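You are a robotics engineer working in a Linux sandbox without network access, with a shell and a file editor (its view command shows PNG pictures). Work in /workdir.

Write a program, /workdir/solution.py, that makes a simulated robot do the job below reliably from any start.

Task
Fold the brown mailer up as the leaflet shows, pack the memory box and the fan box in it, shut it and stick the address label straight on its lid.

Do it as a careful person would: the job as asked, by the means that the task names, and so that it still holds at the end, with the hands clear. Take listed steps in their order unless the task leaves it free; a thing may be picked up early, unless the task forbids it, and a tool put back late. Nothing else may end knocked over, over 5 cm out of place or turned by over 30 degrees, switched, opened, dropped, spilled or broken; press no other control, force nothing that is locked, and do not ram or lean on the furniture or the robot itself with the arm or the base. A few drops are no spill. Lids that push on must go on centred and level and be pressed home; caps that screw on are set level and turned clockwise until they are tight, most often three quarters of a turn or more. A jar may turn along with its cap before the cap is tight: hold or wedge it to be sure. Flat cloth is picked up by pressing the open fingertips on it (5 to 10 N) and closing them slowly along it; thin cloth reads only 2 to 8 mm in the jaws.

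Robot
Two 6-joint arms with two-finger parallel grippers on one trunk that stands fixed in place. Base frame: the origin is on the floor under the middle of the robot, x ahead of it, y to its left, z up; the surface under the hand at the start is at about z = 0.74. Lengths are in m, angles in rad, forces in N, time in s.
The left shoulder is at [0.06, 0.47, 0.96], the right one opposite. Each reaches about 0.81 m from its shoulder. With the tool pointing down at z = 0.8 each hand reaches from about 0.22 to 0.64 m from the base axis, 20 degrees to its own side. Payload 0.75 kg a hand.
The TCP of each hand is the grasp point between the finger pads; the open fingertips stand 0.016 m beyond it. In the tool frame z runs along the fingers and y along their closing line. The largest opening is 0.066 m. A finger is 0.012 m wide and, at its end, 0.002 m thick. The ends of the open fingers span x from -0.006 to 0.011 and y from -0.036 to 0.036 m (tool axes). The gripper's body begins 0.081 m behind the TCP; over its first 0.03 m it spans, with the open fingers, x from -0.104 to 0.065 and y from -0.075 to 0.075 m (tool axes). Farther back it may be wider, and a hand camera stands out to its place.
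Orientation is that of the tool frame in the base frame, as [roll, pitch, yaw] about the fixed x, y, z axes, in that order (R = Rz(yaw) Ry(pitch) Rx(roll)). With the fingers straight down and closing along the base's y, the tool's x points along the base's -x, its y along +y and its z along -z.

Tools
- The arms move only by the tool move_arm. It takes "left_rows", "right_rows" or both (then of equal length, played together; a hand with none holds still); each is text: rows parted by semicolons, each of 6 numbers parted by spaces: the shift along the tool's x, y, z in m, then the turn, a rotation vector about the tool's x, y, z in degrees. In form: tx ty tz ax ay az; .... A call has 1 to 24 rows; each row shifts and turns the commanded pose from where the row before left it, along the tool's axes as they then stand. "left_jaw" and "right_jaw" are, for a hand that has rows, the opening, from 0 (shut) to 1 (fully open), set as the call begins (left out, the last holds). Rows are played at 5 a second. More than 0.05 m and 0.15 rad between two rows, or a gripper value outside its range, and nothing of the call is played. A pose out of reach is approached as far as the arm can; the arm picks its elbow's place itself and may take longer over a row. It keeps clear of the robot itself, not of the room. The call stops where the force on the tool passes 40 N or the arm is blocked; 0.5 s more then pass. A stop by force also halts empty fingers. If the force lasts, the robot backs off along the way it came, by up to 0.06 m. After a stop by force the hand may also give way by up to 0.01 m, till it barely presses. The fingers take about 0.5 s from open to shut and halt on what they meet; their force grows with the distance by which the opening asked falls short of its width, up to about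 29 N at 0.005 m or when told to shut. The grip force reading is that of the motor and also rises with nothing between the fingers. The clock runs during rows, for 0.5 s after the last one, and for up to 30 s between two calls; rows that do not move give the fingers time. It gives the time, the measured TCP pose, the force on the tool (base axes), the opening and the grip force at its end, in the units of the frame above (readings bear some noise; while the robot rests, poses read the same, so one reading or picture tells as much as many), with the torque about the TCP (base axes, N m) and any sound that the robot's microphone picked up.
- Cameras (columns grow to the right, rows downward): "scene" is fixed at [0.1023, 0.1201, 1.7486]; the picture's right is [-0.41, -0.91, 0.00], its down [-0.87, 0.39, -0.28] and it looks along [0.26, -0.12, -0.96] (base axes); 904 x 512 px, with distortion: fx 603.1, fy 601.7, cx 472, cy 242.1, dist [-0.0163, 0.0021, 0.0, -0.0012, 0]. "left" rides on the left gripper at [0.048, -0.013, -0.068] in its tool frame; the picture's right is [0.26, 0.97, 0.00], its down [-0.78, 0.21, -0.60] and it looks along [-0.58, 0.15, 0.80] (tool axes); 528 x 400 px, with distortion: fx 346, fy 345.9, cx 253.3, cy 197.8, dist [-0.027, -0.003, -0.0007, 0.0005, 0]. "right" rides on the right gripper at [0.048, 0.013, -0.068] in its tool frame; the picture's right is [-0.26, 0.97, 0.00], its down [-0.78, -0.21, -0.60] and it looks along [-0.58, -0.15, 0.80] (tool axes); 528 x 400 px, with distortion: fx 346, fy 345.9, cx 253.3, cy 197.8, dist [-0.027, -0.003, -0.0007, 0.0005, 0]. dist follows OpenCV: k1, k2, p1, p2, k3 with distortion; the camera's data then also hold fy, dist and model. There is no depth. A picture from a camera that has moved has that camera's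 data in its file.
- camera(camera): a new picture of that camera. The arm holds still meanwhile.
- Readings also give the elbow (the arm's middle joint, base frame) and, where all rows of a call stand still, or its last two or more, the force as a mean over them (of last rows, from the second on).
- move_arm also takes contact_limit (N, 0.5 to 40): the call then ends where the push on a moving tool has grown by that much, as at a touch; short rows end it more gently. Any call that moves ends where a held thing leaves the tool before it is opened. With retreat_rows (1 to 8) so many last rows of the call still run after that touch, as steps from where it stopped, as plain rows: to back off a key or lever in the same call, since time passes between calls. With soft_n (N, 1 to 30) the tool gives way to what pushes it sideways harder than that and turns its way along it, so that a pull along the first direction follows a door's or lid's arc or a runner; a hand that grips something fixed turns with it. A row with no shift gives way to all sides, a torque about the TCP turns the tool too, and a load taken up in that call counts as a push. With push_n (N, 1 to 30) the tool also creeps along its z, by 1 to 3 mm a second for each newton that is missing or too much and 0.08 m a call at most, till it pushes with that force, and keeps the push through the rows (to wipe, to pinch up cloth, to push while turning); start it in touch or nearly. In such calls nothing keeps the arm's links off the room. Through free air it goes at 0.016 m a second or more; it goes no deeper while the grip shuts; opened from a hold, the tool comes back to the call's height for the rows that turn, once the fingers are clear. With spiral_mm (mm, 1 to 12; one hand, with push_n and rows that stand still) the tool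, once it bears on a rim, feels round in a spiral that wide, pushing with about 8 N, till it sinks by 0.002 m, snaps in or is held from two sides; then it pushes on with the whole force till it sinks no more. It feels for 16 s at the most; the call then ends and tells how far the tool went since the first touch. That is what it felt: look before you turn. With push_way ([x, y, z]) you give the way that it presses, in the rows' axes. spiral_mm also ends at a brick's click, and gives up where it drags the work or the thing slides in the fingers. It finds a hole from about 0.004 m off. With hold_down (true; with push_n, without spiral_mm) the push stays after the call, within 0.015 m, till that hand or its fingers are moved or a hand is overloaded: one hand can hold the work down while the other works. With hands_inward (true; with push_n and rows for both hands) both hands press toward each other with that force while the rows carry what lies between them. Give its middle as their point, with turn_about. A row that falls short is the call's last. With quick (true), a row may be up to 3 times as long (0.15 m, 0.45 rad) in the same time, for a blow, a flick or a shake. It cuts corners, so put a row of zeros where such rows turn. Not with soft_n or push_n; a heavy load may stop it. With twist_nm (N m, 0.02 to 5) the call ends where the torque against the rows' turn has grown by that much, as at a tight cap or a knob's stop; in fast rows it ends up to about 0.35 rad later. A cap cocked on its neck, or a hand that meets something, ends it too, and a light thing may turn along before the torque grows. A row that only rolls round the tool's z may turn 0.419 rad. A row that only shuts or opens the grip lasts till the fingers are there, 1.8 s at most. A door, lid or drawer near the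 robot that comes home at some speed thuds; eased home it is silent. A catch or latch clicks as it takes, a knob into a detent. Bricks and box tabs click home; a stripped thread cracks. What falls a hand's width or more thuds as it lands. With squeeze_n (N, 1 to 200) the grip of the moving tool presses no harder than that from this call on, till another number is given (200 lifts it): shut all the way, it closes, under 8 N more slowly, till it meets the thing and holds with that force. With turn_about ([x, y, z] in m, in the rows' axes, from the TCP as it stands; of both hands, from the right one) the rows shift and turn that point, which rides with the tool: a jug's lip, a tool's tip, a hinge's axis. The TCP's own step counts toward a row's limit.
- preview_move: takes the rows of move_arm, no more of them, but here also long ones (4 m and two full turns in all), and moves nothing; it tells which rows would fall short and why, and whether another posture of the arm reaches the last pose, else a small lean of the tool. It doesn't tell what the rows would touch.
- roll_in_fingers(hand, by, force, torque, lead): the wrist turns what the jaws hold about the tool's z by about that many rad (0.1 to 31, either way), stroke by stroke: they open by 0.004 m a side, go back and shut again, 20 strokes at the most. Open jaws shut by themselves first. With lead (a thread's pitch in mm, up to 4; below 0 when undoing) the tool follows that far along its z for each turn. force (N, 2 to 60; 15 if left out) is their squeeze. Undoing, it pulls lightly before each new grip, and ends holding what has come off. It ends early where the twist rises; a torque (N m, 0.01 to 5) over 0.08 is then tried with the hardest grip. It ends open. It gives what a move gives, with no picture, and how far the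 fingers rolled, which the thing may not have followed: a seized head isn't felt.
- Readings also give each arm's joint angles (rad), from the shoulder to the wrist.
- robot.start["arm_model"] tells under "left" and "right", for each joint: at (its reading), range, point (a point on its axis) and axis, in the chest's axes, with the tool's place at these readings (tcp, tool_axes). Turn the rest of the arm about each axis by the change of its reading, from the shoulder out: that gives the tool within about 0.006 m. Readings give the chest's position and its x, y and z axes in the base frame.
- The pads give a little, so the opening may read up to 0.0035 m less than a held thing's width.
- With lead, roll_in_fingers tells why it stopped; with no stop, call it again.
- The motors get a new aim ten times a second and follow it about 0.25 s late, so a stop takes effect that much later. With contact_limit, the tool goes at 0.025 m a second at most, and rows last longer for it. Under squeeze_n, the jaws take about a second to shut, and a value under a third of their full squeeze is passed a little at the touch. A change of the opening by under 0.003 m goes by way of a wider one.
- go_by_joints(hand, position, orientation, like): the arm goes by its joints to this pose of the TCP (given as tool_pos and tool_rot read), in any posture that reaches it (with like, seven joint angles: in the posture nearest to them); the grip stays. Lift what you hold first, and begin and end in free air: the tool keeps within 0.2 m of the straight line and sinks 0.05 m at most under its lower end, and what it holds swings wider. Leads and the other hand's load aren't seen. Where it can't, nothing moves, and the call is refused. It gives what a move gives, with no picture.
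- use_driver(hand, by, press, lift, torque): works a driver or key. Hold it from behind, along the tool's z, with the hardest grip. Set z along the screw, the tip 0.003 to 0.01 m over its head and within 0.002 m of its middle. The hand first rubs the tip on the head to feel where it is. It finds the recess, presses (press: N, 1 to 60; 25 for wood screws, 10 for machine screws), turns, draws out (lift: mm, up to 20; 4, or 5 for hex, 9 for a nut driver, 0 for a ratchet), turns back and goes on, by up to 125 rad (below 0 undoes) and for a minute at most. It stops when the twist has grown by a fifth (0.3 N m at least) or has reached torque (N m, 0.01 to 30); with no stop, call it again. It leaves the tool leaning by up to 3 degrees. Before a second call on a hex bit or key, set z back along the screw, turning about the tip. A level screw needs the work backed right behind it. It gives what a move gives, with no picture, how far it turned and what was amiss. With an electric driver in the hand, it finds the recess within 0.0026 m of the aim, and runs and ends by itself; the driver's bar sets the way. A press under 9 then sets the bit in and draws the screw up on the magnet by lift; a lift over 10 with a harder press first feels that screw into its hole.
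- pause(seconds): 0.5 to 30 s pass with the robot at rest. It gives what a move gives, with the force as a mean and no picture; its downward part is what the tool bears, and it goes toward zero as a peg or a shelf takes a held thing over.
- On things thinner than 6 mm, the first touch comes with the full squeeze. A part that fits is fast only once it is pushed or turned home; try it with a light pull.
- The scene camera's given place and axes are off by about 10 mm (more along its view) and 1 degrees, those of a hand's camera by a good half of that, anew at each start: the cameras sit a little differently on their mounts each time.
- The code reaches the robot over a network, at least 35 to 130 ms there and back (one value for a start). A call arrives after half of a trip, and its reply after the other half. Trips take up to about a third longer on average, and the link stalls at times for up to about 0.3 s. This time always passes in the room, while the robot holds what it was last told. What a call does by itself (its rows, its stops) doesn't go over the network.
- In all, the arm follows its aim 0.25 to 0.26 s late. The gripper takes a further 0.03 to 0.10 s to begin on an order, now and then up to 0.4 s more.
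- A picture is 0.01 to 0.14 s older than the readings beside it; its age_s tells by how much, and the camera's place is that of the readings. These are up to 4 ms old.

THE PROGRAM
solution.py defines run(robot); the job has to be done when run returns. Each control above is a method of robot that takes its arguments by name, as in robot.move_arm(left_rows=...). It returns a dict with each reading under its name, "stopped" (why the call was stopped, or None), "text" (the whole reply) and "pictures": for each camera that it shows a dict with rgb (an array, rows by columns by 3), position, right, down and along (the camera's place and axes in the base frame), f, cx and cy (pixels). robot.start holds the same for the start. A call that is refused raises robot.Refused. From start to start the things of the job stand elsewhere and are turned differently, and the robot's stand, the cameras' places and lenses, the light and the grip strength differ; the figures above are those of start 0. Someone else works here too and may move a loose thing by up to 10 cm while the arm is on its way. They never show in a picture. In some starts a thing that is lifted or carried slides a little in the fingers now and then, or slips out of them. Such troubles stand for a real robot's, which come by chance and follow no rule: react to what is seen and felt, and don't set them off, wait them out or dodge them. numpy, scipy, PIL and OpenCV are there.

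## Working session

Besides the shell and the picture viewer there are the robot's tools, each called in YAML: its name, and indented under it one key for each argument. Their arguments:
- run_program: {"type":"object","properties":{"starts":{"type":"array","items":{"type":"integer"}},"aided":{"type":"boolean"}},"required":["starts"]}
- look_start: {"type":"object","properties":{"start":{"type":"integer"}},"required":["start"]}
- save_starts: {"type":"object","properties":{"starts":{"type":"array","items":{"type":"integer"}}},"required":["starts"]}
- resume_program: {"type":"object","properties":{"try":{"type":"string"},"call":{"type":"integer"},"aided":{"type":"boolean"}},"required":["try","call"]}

Start 0 reads:
clock: 0.0
left_tool_pos: [0.4342, 0.2425, 0.9903]
left_tool_rot: [3.13, -0.019, 3.138]
left_ft_force: [-0.3, 0.1, 0.1]
left_wrist_torque: [0.04, 0.02, 0.01]
left_width: 0.0662
left_grip_force: 0.1
left_joint angles: [0.546, 0.298, 0.0, 1.403, 0.0, 1.463, 0.543]
left_elbow: [0.1842, 0.3952, 1.2291]
right_tool_pos: [0.3456, -0.0658, 1.0073]
right_tool_rot: [-3.122, -0.014, -3.133]
right_ft_force: [-0.1, 0.7, 0.2]
right_wrist_torque: [0.01, 0.02, -0.04]
right_width: 0.0661
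right_grip_force: 0.0
right_joint angles: [0.955, 0.517, 0.0, 1.004, 0.002, 1.646, 0.946]
right_elbow: [0.1785, -0.3089, 1.189]
chest position: [0.0001, -0.0001, 0.96]
chest axes: [[1.0, 0.0, 0.0], [0.0, 1.0, 0.0], [0.0, 0.0, 1.0]]
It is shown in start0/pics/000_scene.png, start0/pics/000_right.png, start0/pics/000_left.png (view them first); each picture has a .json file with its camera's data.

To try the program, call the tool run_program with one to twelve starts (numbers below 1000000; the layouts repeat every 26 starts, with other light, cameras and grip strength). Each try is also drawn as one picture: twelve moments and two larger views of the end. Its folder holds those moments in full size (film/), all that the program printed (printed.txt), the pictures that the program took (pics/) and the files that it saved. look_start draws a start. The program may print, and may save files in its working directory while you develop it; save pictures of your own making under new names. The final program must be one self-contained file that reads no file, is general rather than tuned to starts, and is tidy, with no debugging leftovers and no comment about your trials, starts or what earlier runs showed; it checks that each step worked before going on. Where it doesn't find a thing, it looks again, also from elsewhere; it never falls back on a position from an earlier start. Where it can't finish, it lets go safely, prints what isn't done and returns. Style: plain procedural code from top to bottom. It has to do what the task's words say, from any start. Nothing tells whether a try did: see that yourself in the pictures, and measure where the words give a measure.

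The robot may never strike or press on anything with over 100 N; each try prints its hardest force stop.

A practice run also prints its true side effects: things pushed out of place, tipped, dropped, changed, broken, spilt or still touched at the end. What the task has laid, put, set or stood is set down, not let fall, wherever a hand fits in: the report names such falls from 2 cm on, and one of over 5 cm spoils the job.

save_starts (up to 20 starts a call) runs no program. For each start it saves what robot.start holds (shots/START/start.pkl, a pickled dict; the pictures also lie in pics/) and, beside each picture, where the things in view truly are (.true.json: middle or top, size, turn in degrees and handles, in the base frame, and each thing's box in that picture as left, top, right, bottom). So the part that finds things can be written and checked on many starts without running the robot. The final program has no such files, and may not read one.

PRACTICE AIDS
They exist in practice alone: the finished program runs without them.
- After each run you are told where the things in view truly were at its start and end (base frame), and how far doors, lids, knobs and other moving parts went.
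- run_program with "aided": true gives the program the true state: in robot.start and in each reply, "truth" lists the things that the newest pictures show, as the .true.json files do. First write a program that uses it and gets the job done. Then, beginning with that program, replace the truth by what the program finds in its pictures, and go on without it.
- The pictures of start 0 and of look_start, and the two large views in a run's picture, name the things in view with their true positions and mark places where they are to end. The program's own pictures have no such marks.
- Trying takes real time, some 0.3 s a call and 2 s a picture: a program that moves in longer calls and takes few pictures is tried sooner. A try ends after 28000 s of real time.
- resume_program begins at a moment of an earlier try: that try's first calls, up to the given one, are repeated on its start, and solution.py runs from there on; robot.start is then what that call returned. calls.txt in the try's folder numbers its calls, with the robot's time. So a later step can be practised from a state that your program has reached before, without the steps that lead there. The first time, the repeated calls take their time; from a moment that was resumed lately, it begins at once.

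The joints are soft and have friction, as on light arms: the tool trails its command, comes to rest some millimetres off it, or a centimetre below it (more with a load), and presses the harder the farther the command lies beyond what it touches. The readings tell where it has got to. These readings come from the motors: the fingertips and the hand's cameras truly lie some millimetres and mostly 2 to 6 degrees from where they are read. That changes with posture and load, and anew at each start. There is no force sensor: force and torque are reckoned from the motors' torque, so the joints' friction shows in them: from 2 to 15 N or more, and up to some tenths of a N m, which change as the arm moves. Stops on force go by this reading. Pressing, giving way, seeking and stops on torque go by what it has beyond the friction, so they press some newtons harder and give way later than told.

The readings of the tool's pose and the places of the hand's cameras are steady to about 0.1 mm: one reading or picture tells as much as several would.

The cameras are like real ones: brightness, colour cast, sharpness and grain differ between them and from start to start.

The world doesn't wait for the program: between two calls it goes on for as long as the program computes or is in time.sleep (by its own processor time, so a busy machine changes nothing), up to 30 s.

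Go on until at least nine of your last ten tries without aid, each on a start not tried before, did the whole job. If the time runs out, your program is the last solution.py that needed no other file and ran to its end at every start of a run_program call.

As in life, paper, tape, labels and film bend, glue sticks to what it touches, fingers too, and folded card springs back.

```bash
cd /workdir; ls -laR . | head -50; cat start0/pics/*.json; nproc; free -g; python3 -c "import cv2, scipy, numpy; print(cv2.__version__, scipy.__version__, numpy.__version__)"
```

```text
.:
total 16
drwxr-xr-x  4 agent agent 4096 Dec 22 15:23 .
drwxr-xr-x 22 root  root  4096 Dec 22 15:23 ..
drwxr-xr-x  2 agent agent 4096 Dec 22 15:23 pics
drwxr-xr-x  3 agent agent 4096 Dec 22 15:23 start0

./pics:
total 8
drwxr-xr-x 2 agent agent 4096 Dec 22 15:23 .
drwxr-xr-x 4 agent agent 4096 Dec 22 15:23 ..

./start0:
total 12
drwxr-xr-x 3 agent agent 4096 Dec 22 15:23 .
drwxr-xr-x 4 agent agent 4096 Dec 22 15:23 ..
drwxr-xr-x 2 agent agent 4096 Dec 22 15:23 pics

./start0/pics:
total 1092
drwxr-xr-x 2 agent agent   4096 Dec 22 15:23 .
drwxr-xr-x 3 agent agent   4096 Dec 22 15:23 ..
-rw-r--r-- 1 agent agent    276 Jan  1  1970 000_left.json
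-rw-r--r-- 1 agent agent 240161 Jan  1  1970 000_left.png
-rw-r--r-- 1 agent agent    279 Jan  1  1970 000_right.json
-rw-r--r-- 1 agent agent 282065 Jan  1  1970 000_right.png
-rw-r--r-- 1 agent agent    274 Jan  1  1970 000_scene.json
-rw-r--r-- 1 agent agent 570399 Jan  1  1970 000_scene.png
{"position": [0.3873, 0.2289, 1.0583], "right": [-0.2522, 0.9675, 0.0169], "down": [0.7875, 0.1952, 0.5845], "along": [0.5623, 0.1608, -0.8112], "f": 346.0, "cx": 253.3, "cy": 197.8, "fy": 345.9, "dist": [-0.027, -0.003, -0.0007, 0.0005, 0], "model": "radial", "age_s": 0.043}{"position": [0.2992, -0.0524, 1.0757], "right": [0.2483, 0.9684, -0.0208], "down": [0.7855, -0.1888, 0.5894], "along": [0.5669, -0.1627, -0.8075], "f": 346.0, "cx": 253.3, "cy": 197.8, "fy": 345.9, "dist": [-0.027, -0.003, -0.0007, 0.0005, 0], "model": "radial", "age_s": 0.049}{"position": [0.1023, 0.1201, 1.7486], "right": [-0.4116, -0.9113, 0.0], "down": [-0.8741, 0.3948, -0.2831], "along": [0.258, -0.1165, -0.9591], "f": 603.1, "cx": 472.0, "cy": 242.1, "fy": 601.7, "dist": [-0.0163, 0.0021, 0.0, -0.0012, 0], "model": "radial", "age_s": 0.053}2
               total        used        free      shared  buff/cache   available
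Mem:               3           0           3           0           0           3
Swap:              0           0           0
4.12.0 1.16.1 2.3.5
```

View /workdir/start0/pics/000_scene.png

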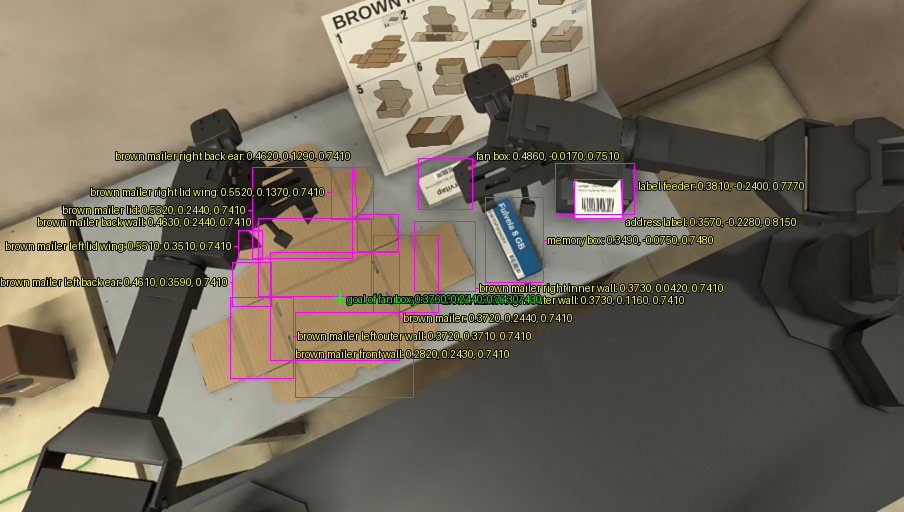

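View /workdir/start0/pics/000_right.png

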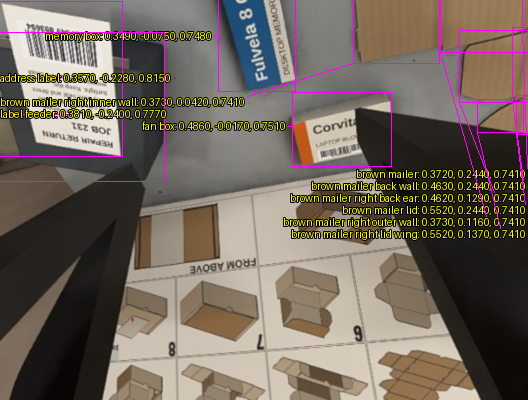

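View /workdir/start0/pics/000_left.png

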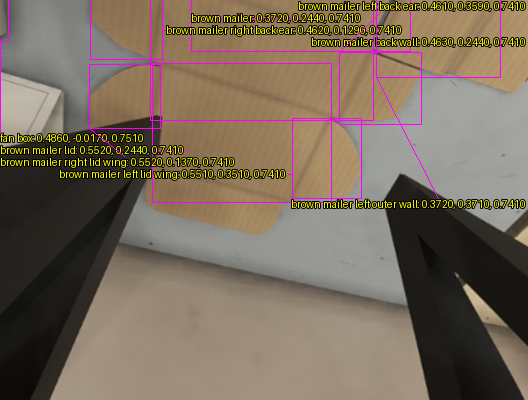

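save_starts:
  starts: [0,1,2,3,4,5,6,7,8,9,10,11,12]

```text
shots/0: start.pkl, pics/000_scene.true.json, pics/000_right.true.json, pics/000_left.true.json
shots/1: start.pkl, pics/000_scene.true.json, pics/000_right.true.json, pics/000_left.true.json
shots/2: start.pkl, pics/000_scene.true.json, pics/000_right.true.json, pics/000_left.true.json
shots/3: start.pkl, pics/000_scene.true.json, pics/000_right.true.json, pics/000_left.true.json
shots/4: start.pkl, pics/000_scene.true.json, pics/000_right.true.json, pics/000_left.true.json
shots/5: start.pkl, pics/000_scene.true.json, pics/000_right.true.json, pics/000_left.true.json
shots/6: start.pkl, pics/000_scene.true.json, pics/000_right.true.json, pics/000_left.true.json
shots/7: start.pkl, pics/000_scene.true.json, pics/000_right.true.json, pics/000_left.true.json
shots/8: start.pkl, pics/000_scene.true.json, pics/000_right.true.json, pics/000_left.true.json
shots/9: start.pkl, pics/000_scene.true.json, pics/000_right.true.json, pics/000_left.true.json
shots/10: start.pkl, pics/000_scene.true.json, pics/000_right.true.json, pics/000_left.true.json
shots/11: start.pkl, pics/000_scene.true.json, pics/000_right.true.json, pics/000_left.true.json
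shots/12: start.pkl, pics/000_scene.true.json, pics/000_right.true.json, pics/000_left.true.json
```

save_starts:
  starts: [13,14,15,16,17,18,19,20,21,22,23,24,25]

```text
shots/13: start.pkl, pics/000_scene.true.json, pics/000_right.true.json, pics/000_left.true.json
shots/14: start.pkl, pics/000_scene.true.json, pics/000_right.true.json, pics/000_left.true.json
shots/15: start.pkl, pics/000_scene.true.json, pics/000_right.true.json, pics/000_left.true.json
shots/16: start.pkl, pics/000_scene.true.json, pics/000_right.true.json, pics/000_left.true.json
shots/17: start.pkl, pics/000_scene.true.json, pics/000_right.true.json, pics/000_left.true.json
shots/18: start.pkl, pics/000_scene.true.json, pics/000_right.true.json, pics/000_left.true.json
shots/19: start.pkl, pics/000_scene.true.json, pics/000_right.true.json, pics/000_left.true.json
shots/20: start.pkl, pics/000_scene.true.json, pics/000_right.true.json, pics/000_left.true.json
shots/21: start.pkl, pics/000_scene.true.json, pics/000_right.true.json, pics/000_left.true.json
shots/22: start.pkl, pics/000_scene.true.json, pics/000_right.true.json, pics/000_left.true.json
shots/23: start.pkl, pics/000_scene.true.json, pics/000_right.true.json, pics/000_left.true.json
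shots/24: start.pkl, pics/000_scene.true.json, pics/000_right.true.json, pics/000_left.true.json
shots/25: start.pkl, pics/000_scene.true.json, pics/000_right.true.json, pics/000_left.true.json
```

```bash
cd /workdir; ls shots/0/pics; cat shots/0/pics/000_scene.true.json; python3 -c "
import pickle
d=pickle.load(open('shots/0/start.pkl','rb'))
for k,v in d.items():
    if k!='pictures': print(k, v)
for k,v in d['pictures'].items(): print(k, {a:b for a,b in v.items() if a!='rgb'})
"
```

```text
000_left.json
000_left.png
000_left.true.json
000_right.json
000_right.png
000_right.true.json
000_scene.json
000_scene.png
000_scene.true.json
{"time_s": 0.0, "things": [{"name": "brown mailer", "centre": [0.372, 0.244, 0.741], "size": [0.186, 0.113, 0.003], "yaw": -90.0, "tilt": 0, "foot_top_z": [0.74, 0.743], "box": [270, 252, 399, 360]}, {"name": "memory box", "centre": [0.349, -0.075, 0.748], "size": [0.14, 0.046, 0.017], "yaw": 179.0, "tilt": 0, "foot_top_z": [0.74, 0.757], "box": [485, 197, 543, 282]}, {"name": "brown mailer inside", "top": [0.376, 0.244, 0.743], "size": [0.142, 0.086], "yaw": -90.0}, {"name": "fan box", "centre": [0.486, -0.017, 0.751], "size": [0.095, 0.052, 0.022], "yaw": 91.0, "tilt": 0, "foot_top_z": [0.74, 0.762], "box": [418, 158, 472, 209]}, {"name": "address label", "centre": [0.357, -0.228, 0.815], "size": [0.076, 0.114, 0.0], "yaw": -115.0, "tilt": 0, "foot_top_z": [0.814, 0.816], "box": [574, 179, 622, 218]}, {"name": "brown mailer back wall", "centre": [0.463, 0.244, 0.741], "moves": "turns", "axis": [0.0, -1.0, 0.0], "pivot": [0.429, 0.244, 0.741], "now": -0.0, "shut_open": [90.0, 0.0], "box": [258, 218, 371, 296]}, {"name": "brown mailer right back ear", "centre": [0.462, 0.129, 0.741], "handles": [[0.458, 0.109, 0.741]], "moves": "turns",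 "axis": [-1.0, 0.0, 0.0], "pivot": [0.464, 0.154, 0.741], "now": 0.0, "shut_open": [90.0, 0.0], "box": [357, 214, 398, 251]}, {"name": "brown mailer lid", "centre": [0.552, 0.244, 0.741], "moves": "turns", "axis": [0.0, -1.0, 0.0], "pivot": [0.497, 0.244, 0.741], "now": -0.0, "shut_open": [90.0, 0.0], "box": [252, 167, 352, 258]}, {"name": "brown mailer left back ear", "centre": [0.461, 0.359, 0.741], "handles": [[0.457, 0.378, 0.741]], "moves": "turns", "axis": [1.0, 0.0, 0.0], "pivot": [0.463, 0.334, 0.741], "now": 0.0, "shut_open": [90.0, 0.0], "box": [232, 262, 271, 306]}, {"name": "brown mailer right outer wall", "centre": [0.373, 0.116, 0.741], "moves": "turns", "axis": [-1.0, 0.0, 0.0], "pivot": [0.373, 0.15, 0.741], "now": -0.0, "shut_open": [90.0, 0.0], "box": [373, 235, 438, 312]}, {"name": "brown mailer right inner wall", "centre": [0.373, 0.042, 0.741], "handles": [[0.373, 0.016, 0.741]], "moves": "turns", "axis": [-1.0, 0.0, 0.0], "pivot": [0.373, 0.075, 0.741], "now": 0.0, "shut_open": [90.0, 0.0], "box": [414, 221, 475, 291]}, {"name": "brown mailer left outer wall", "centre": [0.372, 0.371, 0.741], "moves": "turns", "axis": [1.0, 0.0, 0.0], "pivot": [0.372, 0.337, 0.741], "now": -0.0, "shut_open": [90.0, 0.0], "box": [230, 297, 293, 378]}, {"name": "brown mailer front wall", "centre": [0.282, 0.243, 0.741], "moves": "turns", "axis": [0.0, 1.0, 0.0], "pivot": [0.316, 0.243, 0.741], "now": 0.0, "shut_open": [90.0, 0.0], "box": [295, 312, 413, 397]}, {"name": "label feeder", "centre": [0.381, -0.24, 0.777], "size": [0.12, 0.118, 0.075], "yaw": -115.0, "tilt": 0, "foot_top_z": [0.74, 0.815], "box": [555, 163, 634, 214]}, {"name": "brown mailer right lid wing", "centre": [0.552, 0.137, 0.741], "handles": [[0.563, 0.111, 0.741]], "moves": "turns", "axis": [-1.0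, 0.0, 0.0], "pivot": [0.55, 0.162, 0.741], "now": 0.0, "shut_open": [90.0, 0.0], "box": [331, 167, 373, 219]}, {"name": "brown mailer left lid wing", "centre": [0.551, 0.351, 0.741], "handles": [[0.562, 0.377, 0.741]], "moves": "turns", "axis": [1.0, 0.0, 0.0], "pivot": [0.55, 0.326, 0.741], "now": 0.0, "shut_open": [90.0, 0.0], "box": [238, 230, 262, 259]}]}stopped None
text clock: 0.0
left_tool_pos: [0.4342, 0.2425, 0.9903]
left_tool_rot: [3.13, -0.019, 3.138]
left_ft_force: [-0.3, 0.1, 0.1]
left_wrist_torque: [0.04, 0.02, 0.01]
left_width: 0.0662
left_grip_force: 0.1
left_joint angles: [0.546, 0.298, 0.0, 1.403, 0.0, 1.463, 0.543]
left_elbow: [0.1842, 0.3952, 1.2291]
right_tool_pos: [0.3456, -0.0658, 1.0073]
right_tool_rot: [-3.122, -0.014, -3.133]
right_ft_force: [-0.1, 0.7, 0.2]
right_wrist_torque: [0.01, 0.02, -0.04]
right_width: 0.0661
right_grip_force: 0.0
right_joint angles: [0.955, 0.517, 0.0, 1.004, 0.002, 1.646, 0.946]
right_elbow: [0.1785, -0.3089, 1.189]
chest position: [0.0001, -0.0001, 0.96]
chest axes: [[1.0, 0.0, 0.0], [0.0, 1.0, 0.0], [0.0, 0.0, 1.0]]
clock 0.0
left_tool_pos [0.4342, 0.2425, 0.9903]
left_tool_rot [3.13, -0.019, 3.138]
left_ft_force [-0.3, 0.1, 0.1]
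left_wrist_torque [0.04, 0.02, 0.01]
left_width 0.0662
left_grip_force 0.1
left_joint angles [0.546, 0.298, 0.0, 1.403, 0.0, 1.463, 0.543]
left_elbow [0.1842, 0.3952, 1.2291]
right_tool_pos [0.3456, -0.0658, 1.0073]
right_tool_rot [-3.122, -0.014, -3.133]
right_ft_force [-0.1, 0.7, 0.2]
right_wrist_torque [0.01, 0.02, -0.04]
right_width 0.0661
right_grip_force 0.0
right_joint angles [0.955, 0.517, 0.0, 1.004, 0.002, 1.646, 0.946]
right_elbow [0.1785, -0.3089, 1.189]
chest position [0.0001, -0.0001, 0.96]
chest axes [[1.0, 0.0, 0.0], [0.0, 1.0, 0.0], [0.0, 0.0, 1.0]]
arm_model {'left': {'at': [0.54629, 0.2981, 0.0, 1.40359, 0.00017, 1.46293, 0.54192], 'range': [[-3.05433, 3.05433], [-1.81514, 1.22173], [0.0, 0.0], [0.03491, 3.10669], [-3.05433, 3.05433], [-1.8326, 2.19911], [-3.05433, 3.05433]], 'point': [[0.06, 0.47, -0.048], [0.06, 0.47, 0.0], [0.06, 0.47, 0.0], [0.1839, 0.3946, 0.2693], [0.3534, 0.2916, 0.2432], [0.4381, 0.2401, 0.2301], [0.436, 0.2413, 0.1254]], 'axis': [[0.0, 0.0, -1.0], [0.5195, 0.8544, 0.0], [0.0, 0.0, 0.0], [0.5195, 0.8544, 0.0], [-0.8471, 0.5151, 0.1305], [0.5195, 0.8545, -0.0002], [0.0197, -0.0117, 0.9997]], 'slides': [False, False, False, False, False, False, False], 'tcp': [0.4342, 0.2425, 0.0304], 'tool_axes': [[-0.9998, 0.0034, 0.019], [0.0036, 0.9999, 0.0117], [-0.0189, 0.0117, -0.9998]]}, 'right': {'at': [0.95557, 0.51662, 0.0, 1.00287, 0.0014, 1.64602, 0.94667], 'range': [[-3.05433, 3.05433], [-1.81514, 1.22173], [0.0, 0.0], [0.03491, 3.10669], [-3.05433, 3.05433], [-1.8326, 2.19911], [-3.05433, 3.05433]], 'point': [[0.06, -0.47, -0.0481], [0.06, -0.47, 0.0], [0.06, -0.47, 0.0], [0.1754, -0.3067, 0.2314], [0.2907, -0.1436, 0.2417], [0.3484, -0.062, 0.2468], [0.3468, -0.064, 0.1421]], 'axis': [[0.0, 0.0, 1.0], [-0.8166, 0.5772, 0.0], [0.0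, 0.0, 0.0], [-0.8166, 0.5772, 0.0], [0.5765, 0.8155, 0.0513], [-0.8166, 0.5772, 0.0013], [-0.0149, -0.0188, -0.9997]], 'slides': [False, False, False, False, False, False, False], 'tcp': [0.3455, -0.0658, 0.0471], 'tool_axes': [[-0.9999, -0.008, 0.0143], [-0.0083, 0.9998, -0.0187], [-0.0141, -0.0188, -0.9997]]}}
scene {'position': array([0.1023, 0.1201, 1.7486]), 'right': array([-0.4116, -0.9113,  0.    ]), 'down': array([-0.8741,  0.3948, -0.2831]), 'along': array([ 0.258 , -0.1165, -0.9591]), 'f': 603.1, 'cx': 472.0, 'cy': 242.1, 'fy': 601.7, 'dist': array([-0.0163,  0.0021,  0.    , -0.0012,  0.    ]), 'model': 'radial', 'age_s': 0.053}
right {'position': array([ 0.2992, -0.0524,  1.0757]), 'right': array([ 0.2483,  0.9684, -0.0208]), 'down': array([ 0.7855, -0.1888,  0.5894]), 'along': array([ 0.5669, -0.1627, -0.8075]), 'f': 346.0, 'cx': 253.3, 'cy': 197.8, 'fy': 345.9, 'dist': array([-0.027 , -0.003 , -0.0007,  0.0005,  0.    ]), 'model': 'radial', 'age_s': 0.049}
left {'position': array([0.3873, 0.2289, 1.0583]), 'right': array([-0.2522,  0.9675,  0.0169]), 'down': array([0.7875, 0.1952, 0.5845]), 'along': array([ 0.5623,  0.1608, -0.8112]), 'f': 346.0, 'cx': 253.3, 'cy': 197.8, 'fy': 345.9, 'dist': array([-0.027 , -0.003 , -0.0007,  0.0005,  0.    ]), 'model': 'radial', 'age_s': 0.043}
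```

```bash
cd /workdir; cat > summ.py <<'E'
import json,pickle
for s in range(26):
    T={}
    for c in ['scene','left','right']:
        for t in json.load(open(f'shots/{s}/pics/000_{c}.true.json'))['things']: T[t['name']]=t
    d=pickle.load(open(f'shots/{s}/start.pkl','rb'))
    print(s, 'cam',d['pictures']['scene']['position'], d['pictures']['scene']['rgb'].shape, 'L',d['left_tool_pos'],'R',d['right_tool_pos'], d['chest position'])
    for n in T:
        if 'size' in T[n] and 'inside' not in n: print('    ',n,T[n]['centre'],T[n]['size'],T[n]['yaw'])
E
python3 summ.py; python3 -c "
from PIL import Image
for k in range(0,26,9):
    W=Image.new('RGB',(3*680,3*385))
    for i in range(9):
        if k+i<26: W.paste(Image.open(f'shots/{k+i}/pics/000_scene.png').resize((680,385)),(i%3*680,i//3*385))
    W.save(f'/tmp/m{k}.png')
"
```

```text
0 cam [0.1023 0.1201 1.7486] (512, 904, 3) L [0.4342, 0.2425, 0.9903] R [0.3456, -0.0658, 1.0073] [0.0001, -0.0001, 0.96]
     brown mailer [0.372, 0.244, 0.741] [0.186, 0.113, 0.003] -90.0
     memory box [0.349, -0.075, 0.748] [0.14, 0.046, 0.017] 179.0
     fan box [0.486, -0.017, 0.751] [0.095, 0.052, 0.022] 91.0
     address label [0.357, -0.228, 0.815] [0.076, 0.114, 0.0] -115.0
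     label feeder [0.381, -0.24, 0.777] [0.12, 0.118, 0.075] -115.0
1 cam [ 0.0821 -0.0555  1.7725] (512, 904, 3) L [0.3886, 0.2329, 1.0424] R [0.325, -0.1374, 1.0379] [-0.0001, 0.0, 0.9599]
     brown mailer [0.364, 0.248, 0.741] [0.186, 0.113, 0.003] -72.0
     memory box [0.339, -0.088, 0.748] [0.14, 0.046, 0.017] -11.0
     fan box [0.404, -0.174, 0.751] [0.095, 0.052, 0.022] 10.0
     address label [0.389, -0.307, 0.815] [0.076, 0.114, 0.0] -99.0
     label feeder [0.414, -0.311, 0.777] [0.12, 0.118, 0.075] -99.0
     mailer leaflet [0.603, -0.158, 0.873] [0.42, 0.193, 0.265] -88.0
2 cam [0.1615 0.4202 1.7964] (512, 904, 3) L [0.2999, 0.4024, 1.0349] R [0.2853, 0.018, 0.945] [0.0, -0.0, 0.9599]
     brown mailer [0.467, 0.465, 0.741] [0.186, 0.113, 0.003] -115.0
     memory box [0.49, 0.183, 0.748] [0.14, 0.046, 0.017] 59.0
     fan box [0.455, 0.036, 0.751] [0.095, 0.052, 0.022] 28.0
     address label [0.409, -0.125, 0.815] [0.076, 0.114, 0.0] -90.0
     label feeder [0.435, -0.125, 0.777] [0.12, 0.118, 0.075] -90.0
3 cam [ 0.1365 -0.1313  1.755 ] (512, 904, 3) L [0.3955, 0.272, 0.9983] R [0.2804, -0.0658, 1.0688] [0.0, -0.0002, 0.9598]
     brown mailer [0.366, 0.288, 0.741] [0.186, 0.113, 0.003] -98.0
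     memory box [0.394, -0.054, 0.748] [0.14, 0.046, 0.017] 11.0
     fan box [0.432, -0.137, 0.751] [0.095, 0.052, 0.022] -2.0
     address label [0.365, -0.246, 0.815] [0.076, 0.114, 0.0] -85.0
4 cam [ 0.1579 -0.1107  1.7141] (512, 904, 3) L [0.3465, 0.2347, 1.0743] R [0.3463, -0.0608, 1.0207] [0.0001, 0.0, 0.9599]
     brown mailer [0.346, 0.212, 0.741] [0.186, 0.113, 0.003] -74.0
     memory box [0.476, -0.024, 0.748] [0.14, 0.046, 0.017] -115.0
     fan box [0.322, -0.039, 0.751] [0.095, 0.052, 0.022] -88.0
     address label [0.425, -0.197, 0.815] [0.076, 0.114, 0.0] -103.0
     label feeder [0.451, -0.203, 0.777] [0.12, 0.118, 0.075] -103.0
     mailer leaflet [0.639, -0.085, 0.873] [0.42, 0.193, 0.265] -90.0
5 cam [-0.9553  2.3193  1.7365] (512, 904, 3) L [0.3314, 0.1228, 1.0015] R [0.333, -0.116, 0.9849] [-0.0002, -0.0002, 0.9601]
     brown mailer [0.384, 0.199, 0.741] [0.186, 0.113, 0.003] -90.0
     memory box [0.37, -0.095, 0.748] [0.14, 0.046, 0.017] 172.0
     fan box [0.366, -0.207, 0.751] [0.095, 0.052, 0.022] -177.0
     address label [0.323, -0.324, 0.815] [0.076, 0.114, 0.0] -87.0
     mailer leaflet [0.572, -0.164, 0.873] [0.42, 0.193, 0.265] -92.0
     label feeder [0.349, -0.323, 0.777] [0.12, 0.118, 0.075] -87.0
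6 cam [-0.1589  1.0369  2.135 ] (512, 904, 3) L [0.3205, 0.1491, 1.0015] R [0.3871, -0.1532, 0.9785] [0.0001, 0.0, 0.96]
     brown mailer [0.408, 0.241, 0.741] [0.186, 0.113, 0.003] -68.0
     memory box [0.493, -0.076, 0.748] [0.14, 0.046, 0.017] -44.0
     fan box [0.365, -0.134, 0.751] [0.095, 0.052, 0.022] 62.0
     address label [0.419, -0.287, 0.815] [0.076, 0.114, 0.0] -128.0
     label feeder [0.439, -0.303, 0.777] [0.12, 0.118, 0.075] -128.0
     mailer leaflet [0.686, -0.153, 0.873] [0.42, 0.193, 0.265] -91.0
7 cam [ 0.0725 -0.3085  1.6326] (512, 904, 3) L [0.3867, 0.4354, 1.0086] R [0.3496, -0.0373, 1.0192] [0.0001, -0.0001, 0.96]
     brown mailer [0.473, 0.372, 0.741] [0.186, 0.113, 0.003] -47.0
     memory box [0.388, 0.113, 0.748] [0.14, 0.046, 0.017] -60.0
     fan box [0.354, -0.068, 0.751] [0.095, 0.052, 0.022] 174.0
     address label [0.415, -0.206, 0.815] [0.076, 0.114, 0.0] -98.0
     label feeder [0.44, -0.21, 0.777] [0.12, 0.118, 0.075] -98.0
8 cam [-0.3079 -0.9159  1.2447] (512, 904, 3) L [0.4415, 0.3198, 1.0354] R [0.2871, -0.0269, 1.0445] [0.0, -0.0001, 0.9599]
     brown mailer [0.467, 0.271, 0.741] [0.186, 0.113, 0.003] -20.0
     memory box [0.332, 0.123, 0.748] [0.14, 0.046, 0.017] -8.0
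     fan box [0.409, -0.127, 0.751] [0.095, 0.052, 0.022] 44.0
     address label [0.337, -0.274, 0.815] [0.076, 0.114, 0.0] -84.0
9 cam [0.1319 0.0969 1.7921] (512, 904, 3) L [0.4383, 0.3987, 1.009] R [0.3509, -0.0068, 0.9865] [-0.0001, -0.0001, 0.9599]
     brown mailer [0.406, 0.35, 0.741] [0.186, 0.113, 0.003] -65.0
     memory box [0.517, -0.026, 0.748] [0.14, 0.046, 0.017] -107.0
     fan box [0.379, 0.068, 0.751] [0.095, 0.052, 0.022] -88.0
     address label [0.401, -0.208, 0.815] [0.076, 0.114, 0.0] -73.0
     label feeder [0.426, -0.201, 0.777] [0.12, 0.118, 0.075] -73.0
10 cam [-0.4131  1.0322  2.0831] (512, 904, 3) L [0.366, 0.4119, 0.9882] R [0.2858, 0.0169, 0.9455] [0.0001, 0.0, 0.9602]
     brown mailer [0.4, 0.376, 0.741] [0.186, 0.113, 0.003] -106.0
     memory box [0.443, 0.029, 0.748] [0.14, 0.046, 0.017] 96.0
     fan box [0.33, 0.029, 0.751] [0.095, 0.052, 0.022] 84.0
     address label [0.406, -0.157, 0.815] [0.076, 0.114, 0.0] -91.0
     label feeder [0.432, -0.158, 0.777] [0.12, 0.118, 0.075] -91.0
11 cam [-0.2282 -0.479   1.7634] (512, 904, 3) L [0.3377, 0.4563, 1.0019] R [0.287, -0.0092, 1.0376] [0.0001, -0.0001, 0.9601]
     brown mailer [0.388, 0.398, 0.741] [0.186, 0.113, 0.003] -84.0
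     memory box [0.396, 0.076, 0.748] [0.14, 0.046, 0.017] -2.0
     fan box [0.319, -0.003, 0.751] [0.095, 0.052, 0.022] -7.0
     address label [0.411, -0.163, 0.815] [0.076, 0.114, 0.0] -78.0
     label feeder [0.436, -0.158, 0.777] [0.12, 0.118, 0.075] -78.0
12 cam [ 0.1349 -0.2203  1.734 ] (512, 904, 3) L [0.3088, 0.1732, 1.0733] R [0.2671, -0.1104, 1.0753] [-0.0003, -0.0002, 0.9599]
     brown mailer [0.314, 0.224, 0.741] [0.186, 0.113, 0.003] -87.0
     memory box [0.409, -0.04, 0.748] [0.14, 0.046, 0.017] -161.0
     fan box [0.406, -0.139, 0.751] [0.095, 0.052, 0.022] -8.0
     address label [0.331, -0.268, 0.815] [0.076, 0.114, 0.0] -101.0
     label feeder [0.356, -0.272, 0.777] [0.12, 0.118, 0.075] -101.0
13 cam [ 0.0042 -0.8294  1.6018] (512, 904, 3) L [0.3369, 0.2484, 1.0772] R [0.3504, -0.0164, 0.9713] [-0.0, -0.0, 0.96]
     brown mailer [0.327, 0.325, 0.741] [0.186, 0.113, 0.003] -94.0
     memory box [0.404, 0.026, 0.748] [0.14, 0.046, 0.017] -175.0
     fan box [0.343, -0.111, 0.751] [0.095, 0.052, 0.022] 111.0
     address label [0.437, -0.23, 0.815] [0.076, 0.114, 0.0] -91.0
     label feeder [0.463, -0.23, 0.777] [0.12, 0.118, 0.075] -91.0
     mailer leaflet [0.639, -0.085, 0.873] [0.42, 0.193, 0.265] -90.0
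14 cam [ 0.0878 -0.1606  1.748 ] (512, 904, 3) L [0.3889, 0.2254, 1.004] R [0.3194, -0.15, 1.0225] [0.0001, 0.0001, 0.96]
     brown mailer [0.364, 0.23, 0.741] [0.186, 0.113, 0.003] -73.0
     memory box [0.393, -0.115, 0.748] [0.14, 0.046, 0.017] 10.0
     fan box [0.329, -0.204, 0.751] [0.095, 0.052, 0.022] 174.0
     address label [0.404, -0.319, 0.815] [0.076, 0.114, 0.0] -91.0
15 cam [-0.192   0.9759  2.2846] (512, 904, 3) L [0.3533, 0.3898, 1.0545] R [0.3502, -0.0045, 0.9654] [-0.0002, -0.0002, 0.9599]
     brown mailer [0.359, 0.376, 0.741] [0.186, 0.113, 0.003] -85.0
     memory box [0.349, 0.031, 0.748] [0.14, 0.046, 0.017] 137.0
     fan box [0.313, -0.13, 0.751] [0.095, 0.052, 0.022] -176.0
     address label [0.345, -0.279, 0.815] [0.076, 0.114, 0.0] -94.0
     mailer leaflet [0.57, -0.139, 0.873] [0.42, 0.193, 0.265] -97.0
     label feeder [0.371, -0.28, 0.777] [0.12, 0.118, 0.075] -94.0
16 cam [ 0.0377 -0.0126  2.071 ] (512, 904, 3) L [0.3931, 0.3092, 1.0702] R [0.2859, -0.0293, 1.0492] [-0.0001, 0.0001, 0.96]
     brown mailer [0.455, 0.312, 0.741] [0.186, 0.113, 0.003] -78.0
     memory box [0.524, -0.037, 0.748] [0.14, 0.046, 0.017] 112.0
     fan box [0.369, 0.006, 0.751] [0.095, 0.052, 0.022] 124.0
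     address label [0.476, -0.197, 0.815] [0.076, 0.114, 0.0] -104.0
17 cam [-0.3403 -1.0442  1.8351] (512, 904, 3) L [0.3146, 0.1624, 1.0566] R [0.3369, -0.1025, 0.9867] [0.0001, 0.0001, 0.9599]
     brown mailer [0.418, 0.257, 0.741] [0.186, 0.113, 0.003] -78.0
     memory box [0.375, -0.024, 0.748] [0.14, 0.046, 0.017] -9.0
     fan box [0.352, -0.138, 0.751] [0.095, 0.052, 0.022] 154.0
     address label [0.38, -0.269, 0.815] [0.076, 0.114, 0.0] -83.0
     label feeder [0.405, -0.266, 0.777] [0.12, 0.118, 0.075] -83.0
     mailer leaflet [0.617, -0.139, 0.873] [0.42, 0.193, 0.265] -96.0
18 cam [-0.3063  1.4686  1.7513] (512, 904, 3) L [0.3435, 0.339, 0.9943] R [0.3476, -0.0538, 0.9795] [0.0002, 0.0001, 0.96]
     brown mailer [0.399, 0.343, 0.741] [0.186, 0.113, 0.003] -84.0
     memory box [0.37, 0.027, 0.748] [0.14, 0.046, 0.017] -4.0
     fan box [0.372, -0.126, 0.751] [0.095, 0.052, 0.022] 169.0
     address label [0.316, -0.264, 0.815] [0.076, 0.114, 0.0] -89.0
     mailer leaflet [0.566, -0.133, 0.873] [0.42, 0.193, 0.265] -91.0
     label feeder [0.342, -0.263, 0.777] [0.12, 0.118, 0.075] -89.0
19 cam [-0.2403  0.896   2.2646] (512, 904, 3) L [0.4173, 0.2943, 0.9981] R [0.2874, -0.0119, 1.0448] [-0.0, 0.0001, 0.9599]
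     brown mailer [0.434, 0.33, 0.741] [0.186, 0.113, 0.003] -93.0
     memory box [0.386, 0.031, 0.748] [0.14, 0.046, 0.017] 16.0
     fan box [0.453, -0.097, 0.751] [0.095, 0.052, 0.022] 169.0
     address label [0.394, -0.218, 0.815] [0.076, 0.114, 0.0] -86.0
20 cam [ 0.0902 -0.1941  1.7321] (512, 904, 3) L [0.3888, 0.1513, 0.9768] R [0.2654, -0.1155, 1.0693] [-0.0001, 0.0001, 0.9601]
     brown mailer [0.356, 0.236, 0.741] [0.186, 0.113, 0.003] -77.0
     memory box [0.28, -0.25, 0.748] [0.14, 0.046, 0.017] -92.0
     fan box [0.374, -0.142, 0.751] [0.095, 0.052, 0.022] 2.0
     address label [0.374, -0.315, 0.815] [0.076, 0.114, 0.0] -100.0
21 cam [ 0.1299 -0.2867  1.6526] (512, 904, 3) L [0.2634, 0.404, 1.0737] R [0.2809, 0.0514, 0.9445] [-0.0001, 0.0001, 0.96]
     brown mailer [0.353, 0.404, 0.741] [0.186, 0.113, 0.003] -97.0
     memory box [0.347, 0.097, 0.748] [0.14, 0.046, 0.017] -171.0
     fan box [0.327, -0.018, 0.751] [0.095, 0.052, 0.022] -156.0
     address label [0.342, -0.154, 0.815] [0.076, 0.114, 0.0] -78.0
     label feeder [0.367, -0.148, 0.777] [0.12, 0.118, 0.075] -78.0
     mailer leaflet [0.622, -0.022, 0.873] [0.42, 0.193, 0.265] -88.0
22 cam [ 0.1078 -0.0187  1.7761] (512, 904, 3) L [0.4595, 0.3592, 0.9768] R [0.3359, -0.1073, 0.9967] [-0.0, 0.0001, 0.9599]
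     brown mailer [0.404, 0.285, 0.741] [0.186, 0.113, 0.003] -58.0
     memory box [0.356, -0.013, 0.748] [0.14, 0.046, 0.017] -111.0
     fan box [0.316, -0.151, 0.751] [0.095, 0.052, 0.022] -1.0
     address label [0.386, -0.273, 0.815] [0.076, 0.114, 0.0] -93.0
     label feeder [0.412, -0.274, 0.777] [0.12, 0.118, 0.075] -93.0
23 cam [-0.0174  0.2605  2.0807] (512, 904, 3) L [0.3773, 0.2928, 0.9964] R [0.2841, -0.05, 1.0753] [-0.0, 0.0001, 0.96]
     brown mailer [0.391, 0.336, 0.741] [0.186, 0.113, 0.003] -102.0
     memory box [0.496, -0.046, 0.748] [0.14, 0.046, 0.017] -89.0
     fan box [0.394, -0.017, 0.751] [0.095, 0.052, 0.022] 61.0
     address label [0.44, -0.218, 0.815] [0.076, 0.114, 0.0] -100.0
24 cam [-0.0551  0.0655  2.035 ] (512, 904, 3) L [0.4165, 0.3258, 0.9741] R [0.3394, -0.092, 0.9825] [0.0001, 0.0001, 0.9601]
     brown mailer [0.417, 0.27, 0.741] [0.186, 0.113, 0.003] -67.0
     memory box [0.383, -0.01, 0.748] [0.14, 0.046, 0.017] 140.0
     fan box [0.524, -0.045, 0.751] [0.095, 0.052, 0.022] 158.0
     address label [0.417, -0.179, 0.815] [0.076, 0.114, 0.0] -87.0
     label feeder [0.443, -0.178, 0.777] [0.12, 0.118, 0.075] -87.0
25 cam [ 0.1352 -0.0466  1.7951] (512, 904, 3) L [0.3945, 0.2428, 1.0394] R [0.3179, -0.154, 1.0369] [-0.0, -0.0001, 0.96]
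     brown mailer [0.404, 0.244, 0.741] [0.186, 0.113, 0.003] -95.0
     memory box [0.479, -0.156, 0.748] [0.14, 0.046, 0.017] 93.0
     fan box [0.366, -0.147, 0.751] [0.095, 0.052, 0.022] 158.0
     address label [0.395, -0.305, 0.815] [0.076, 0.114, 0.0] -93.0
     label feeder [0.42, -0.306, 0.777] [0.12, 0.118, 0.075] -93.0
```

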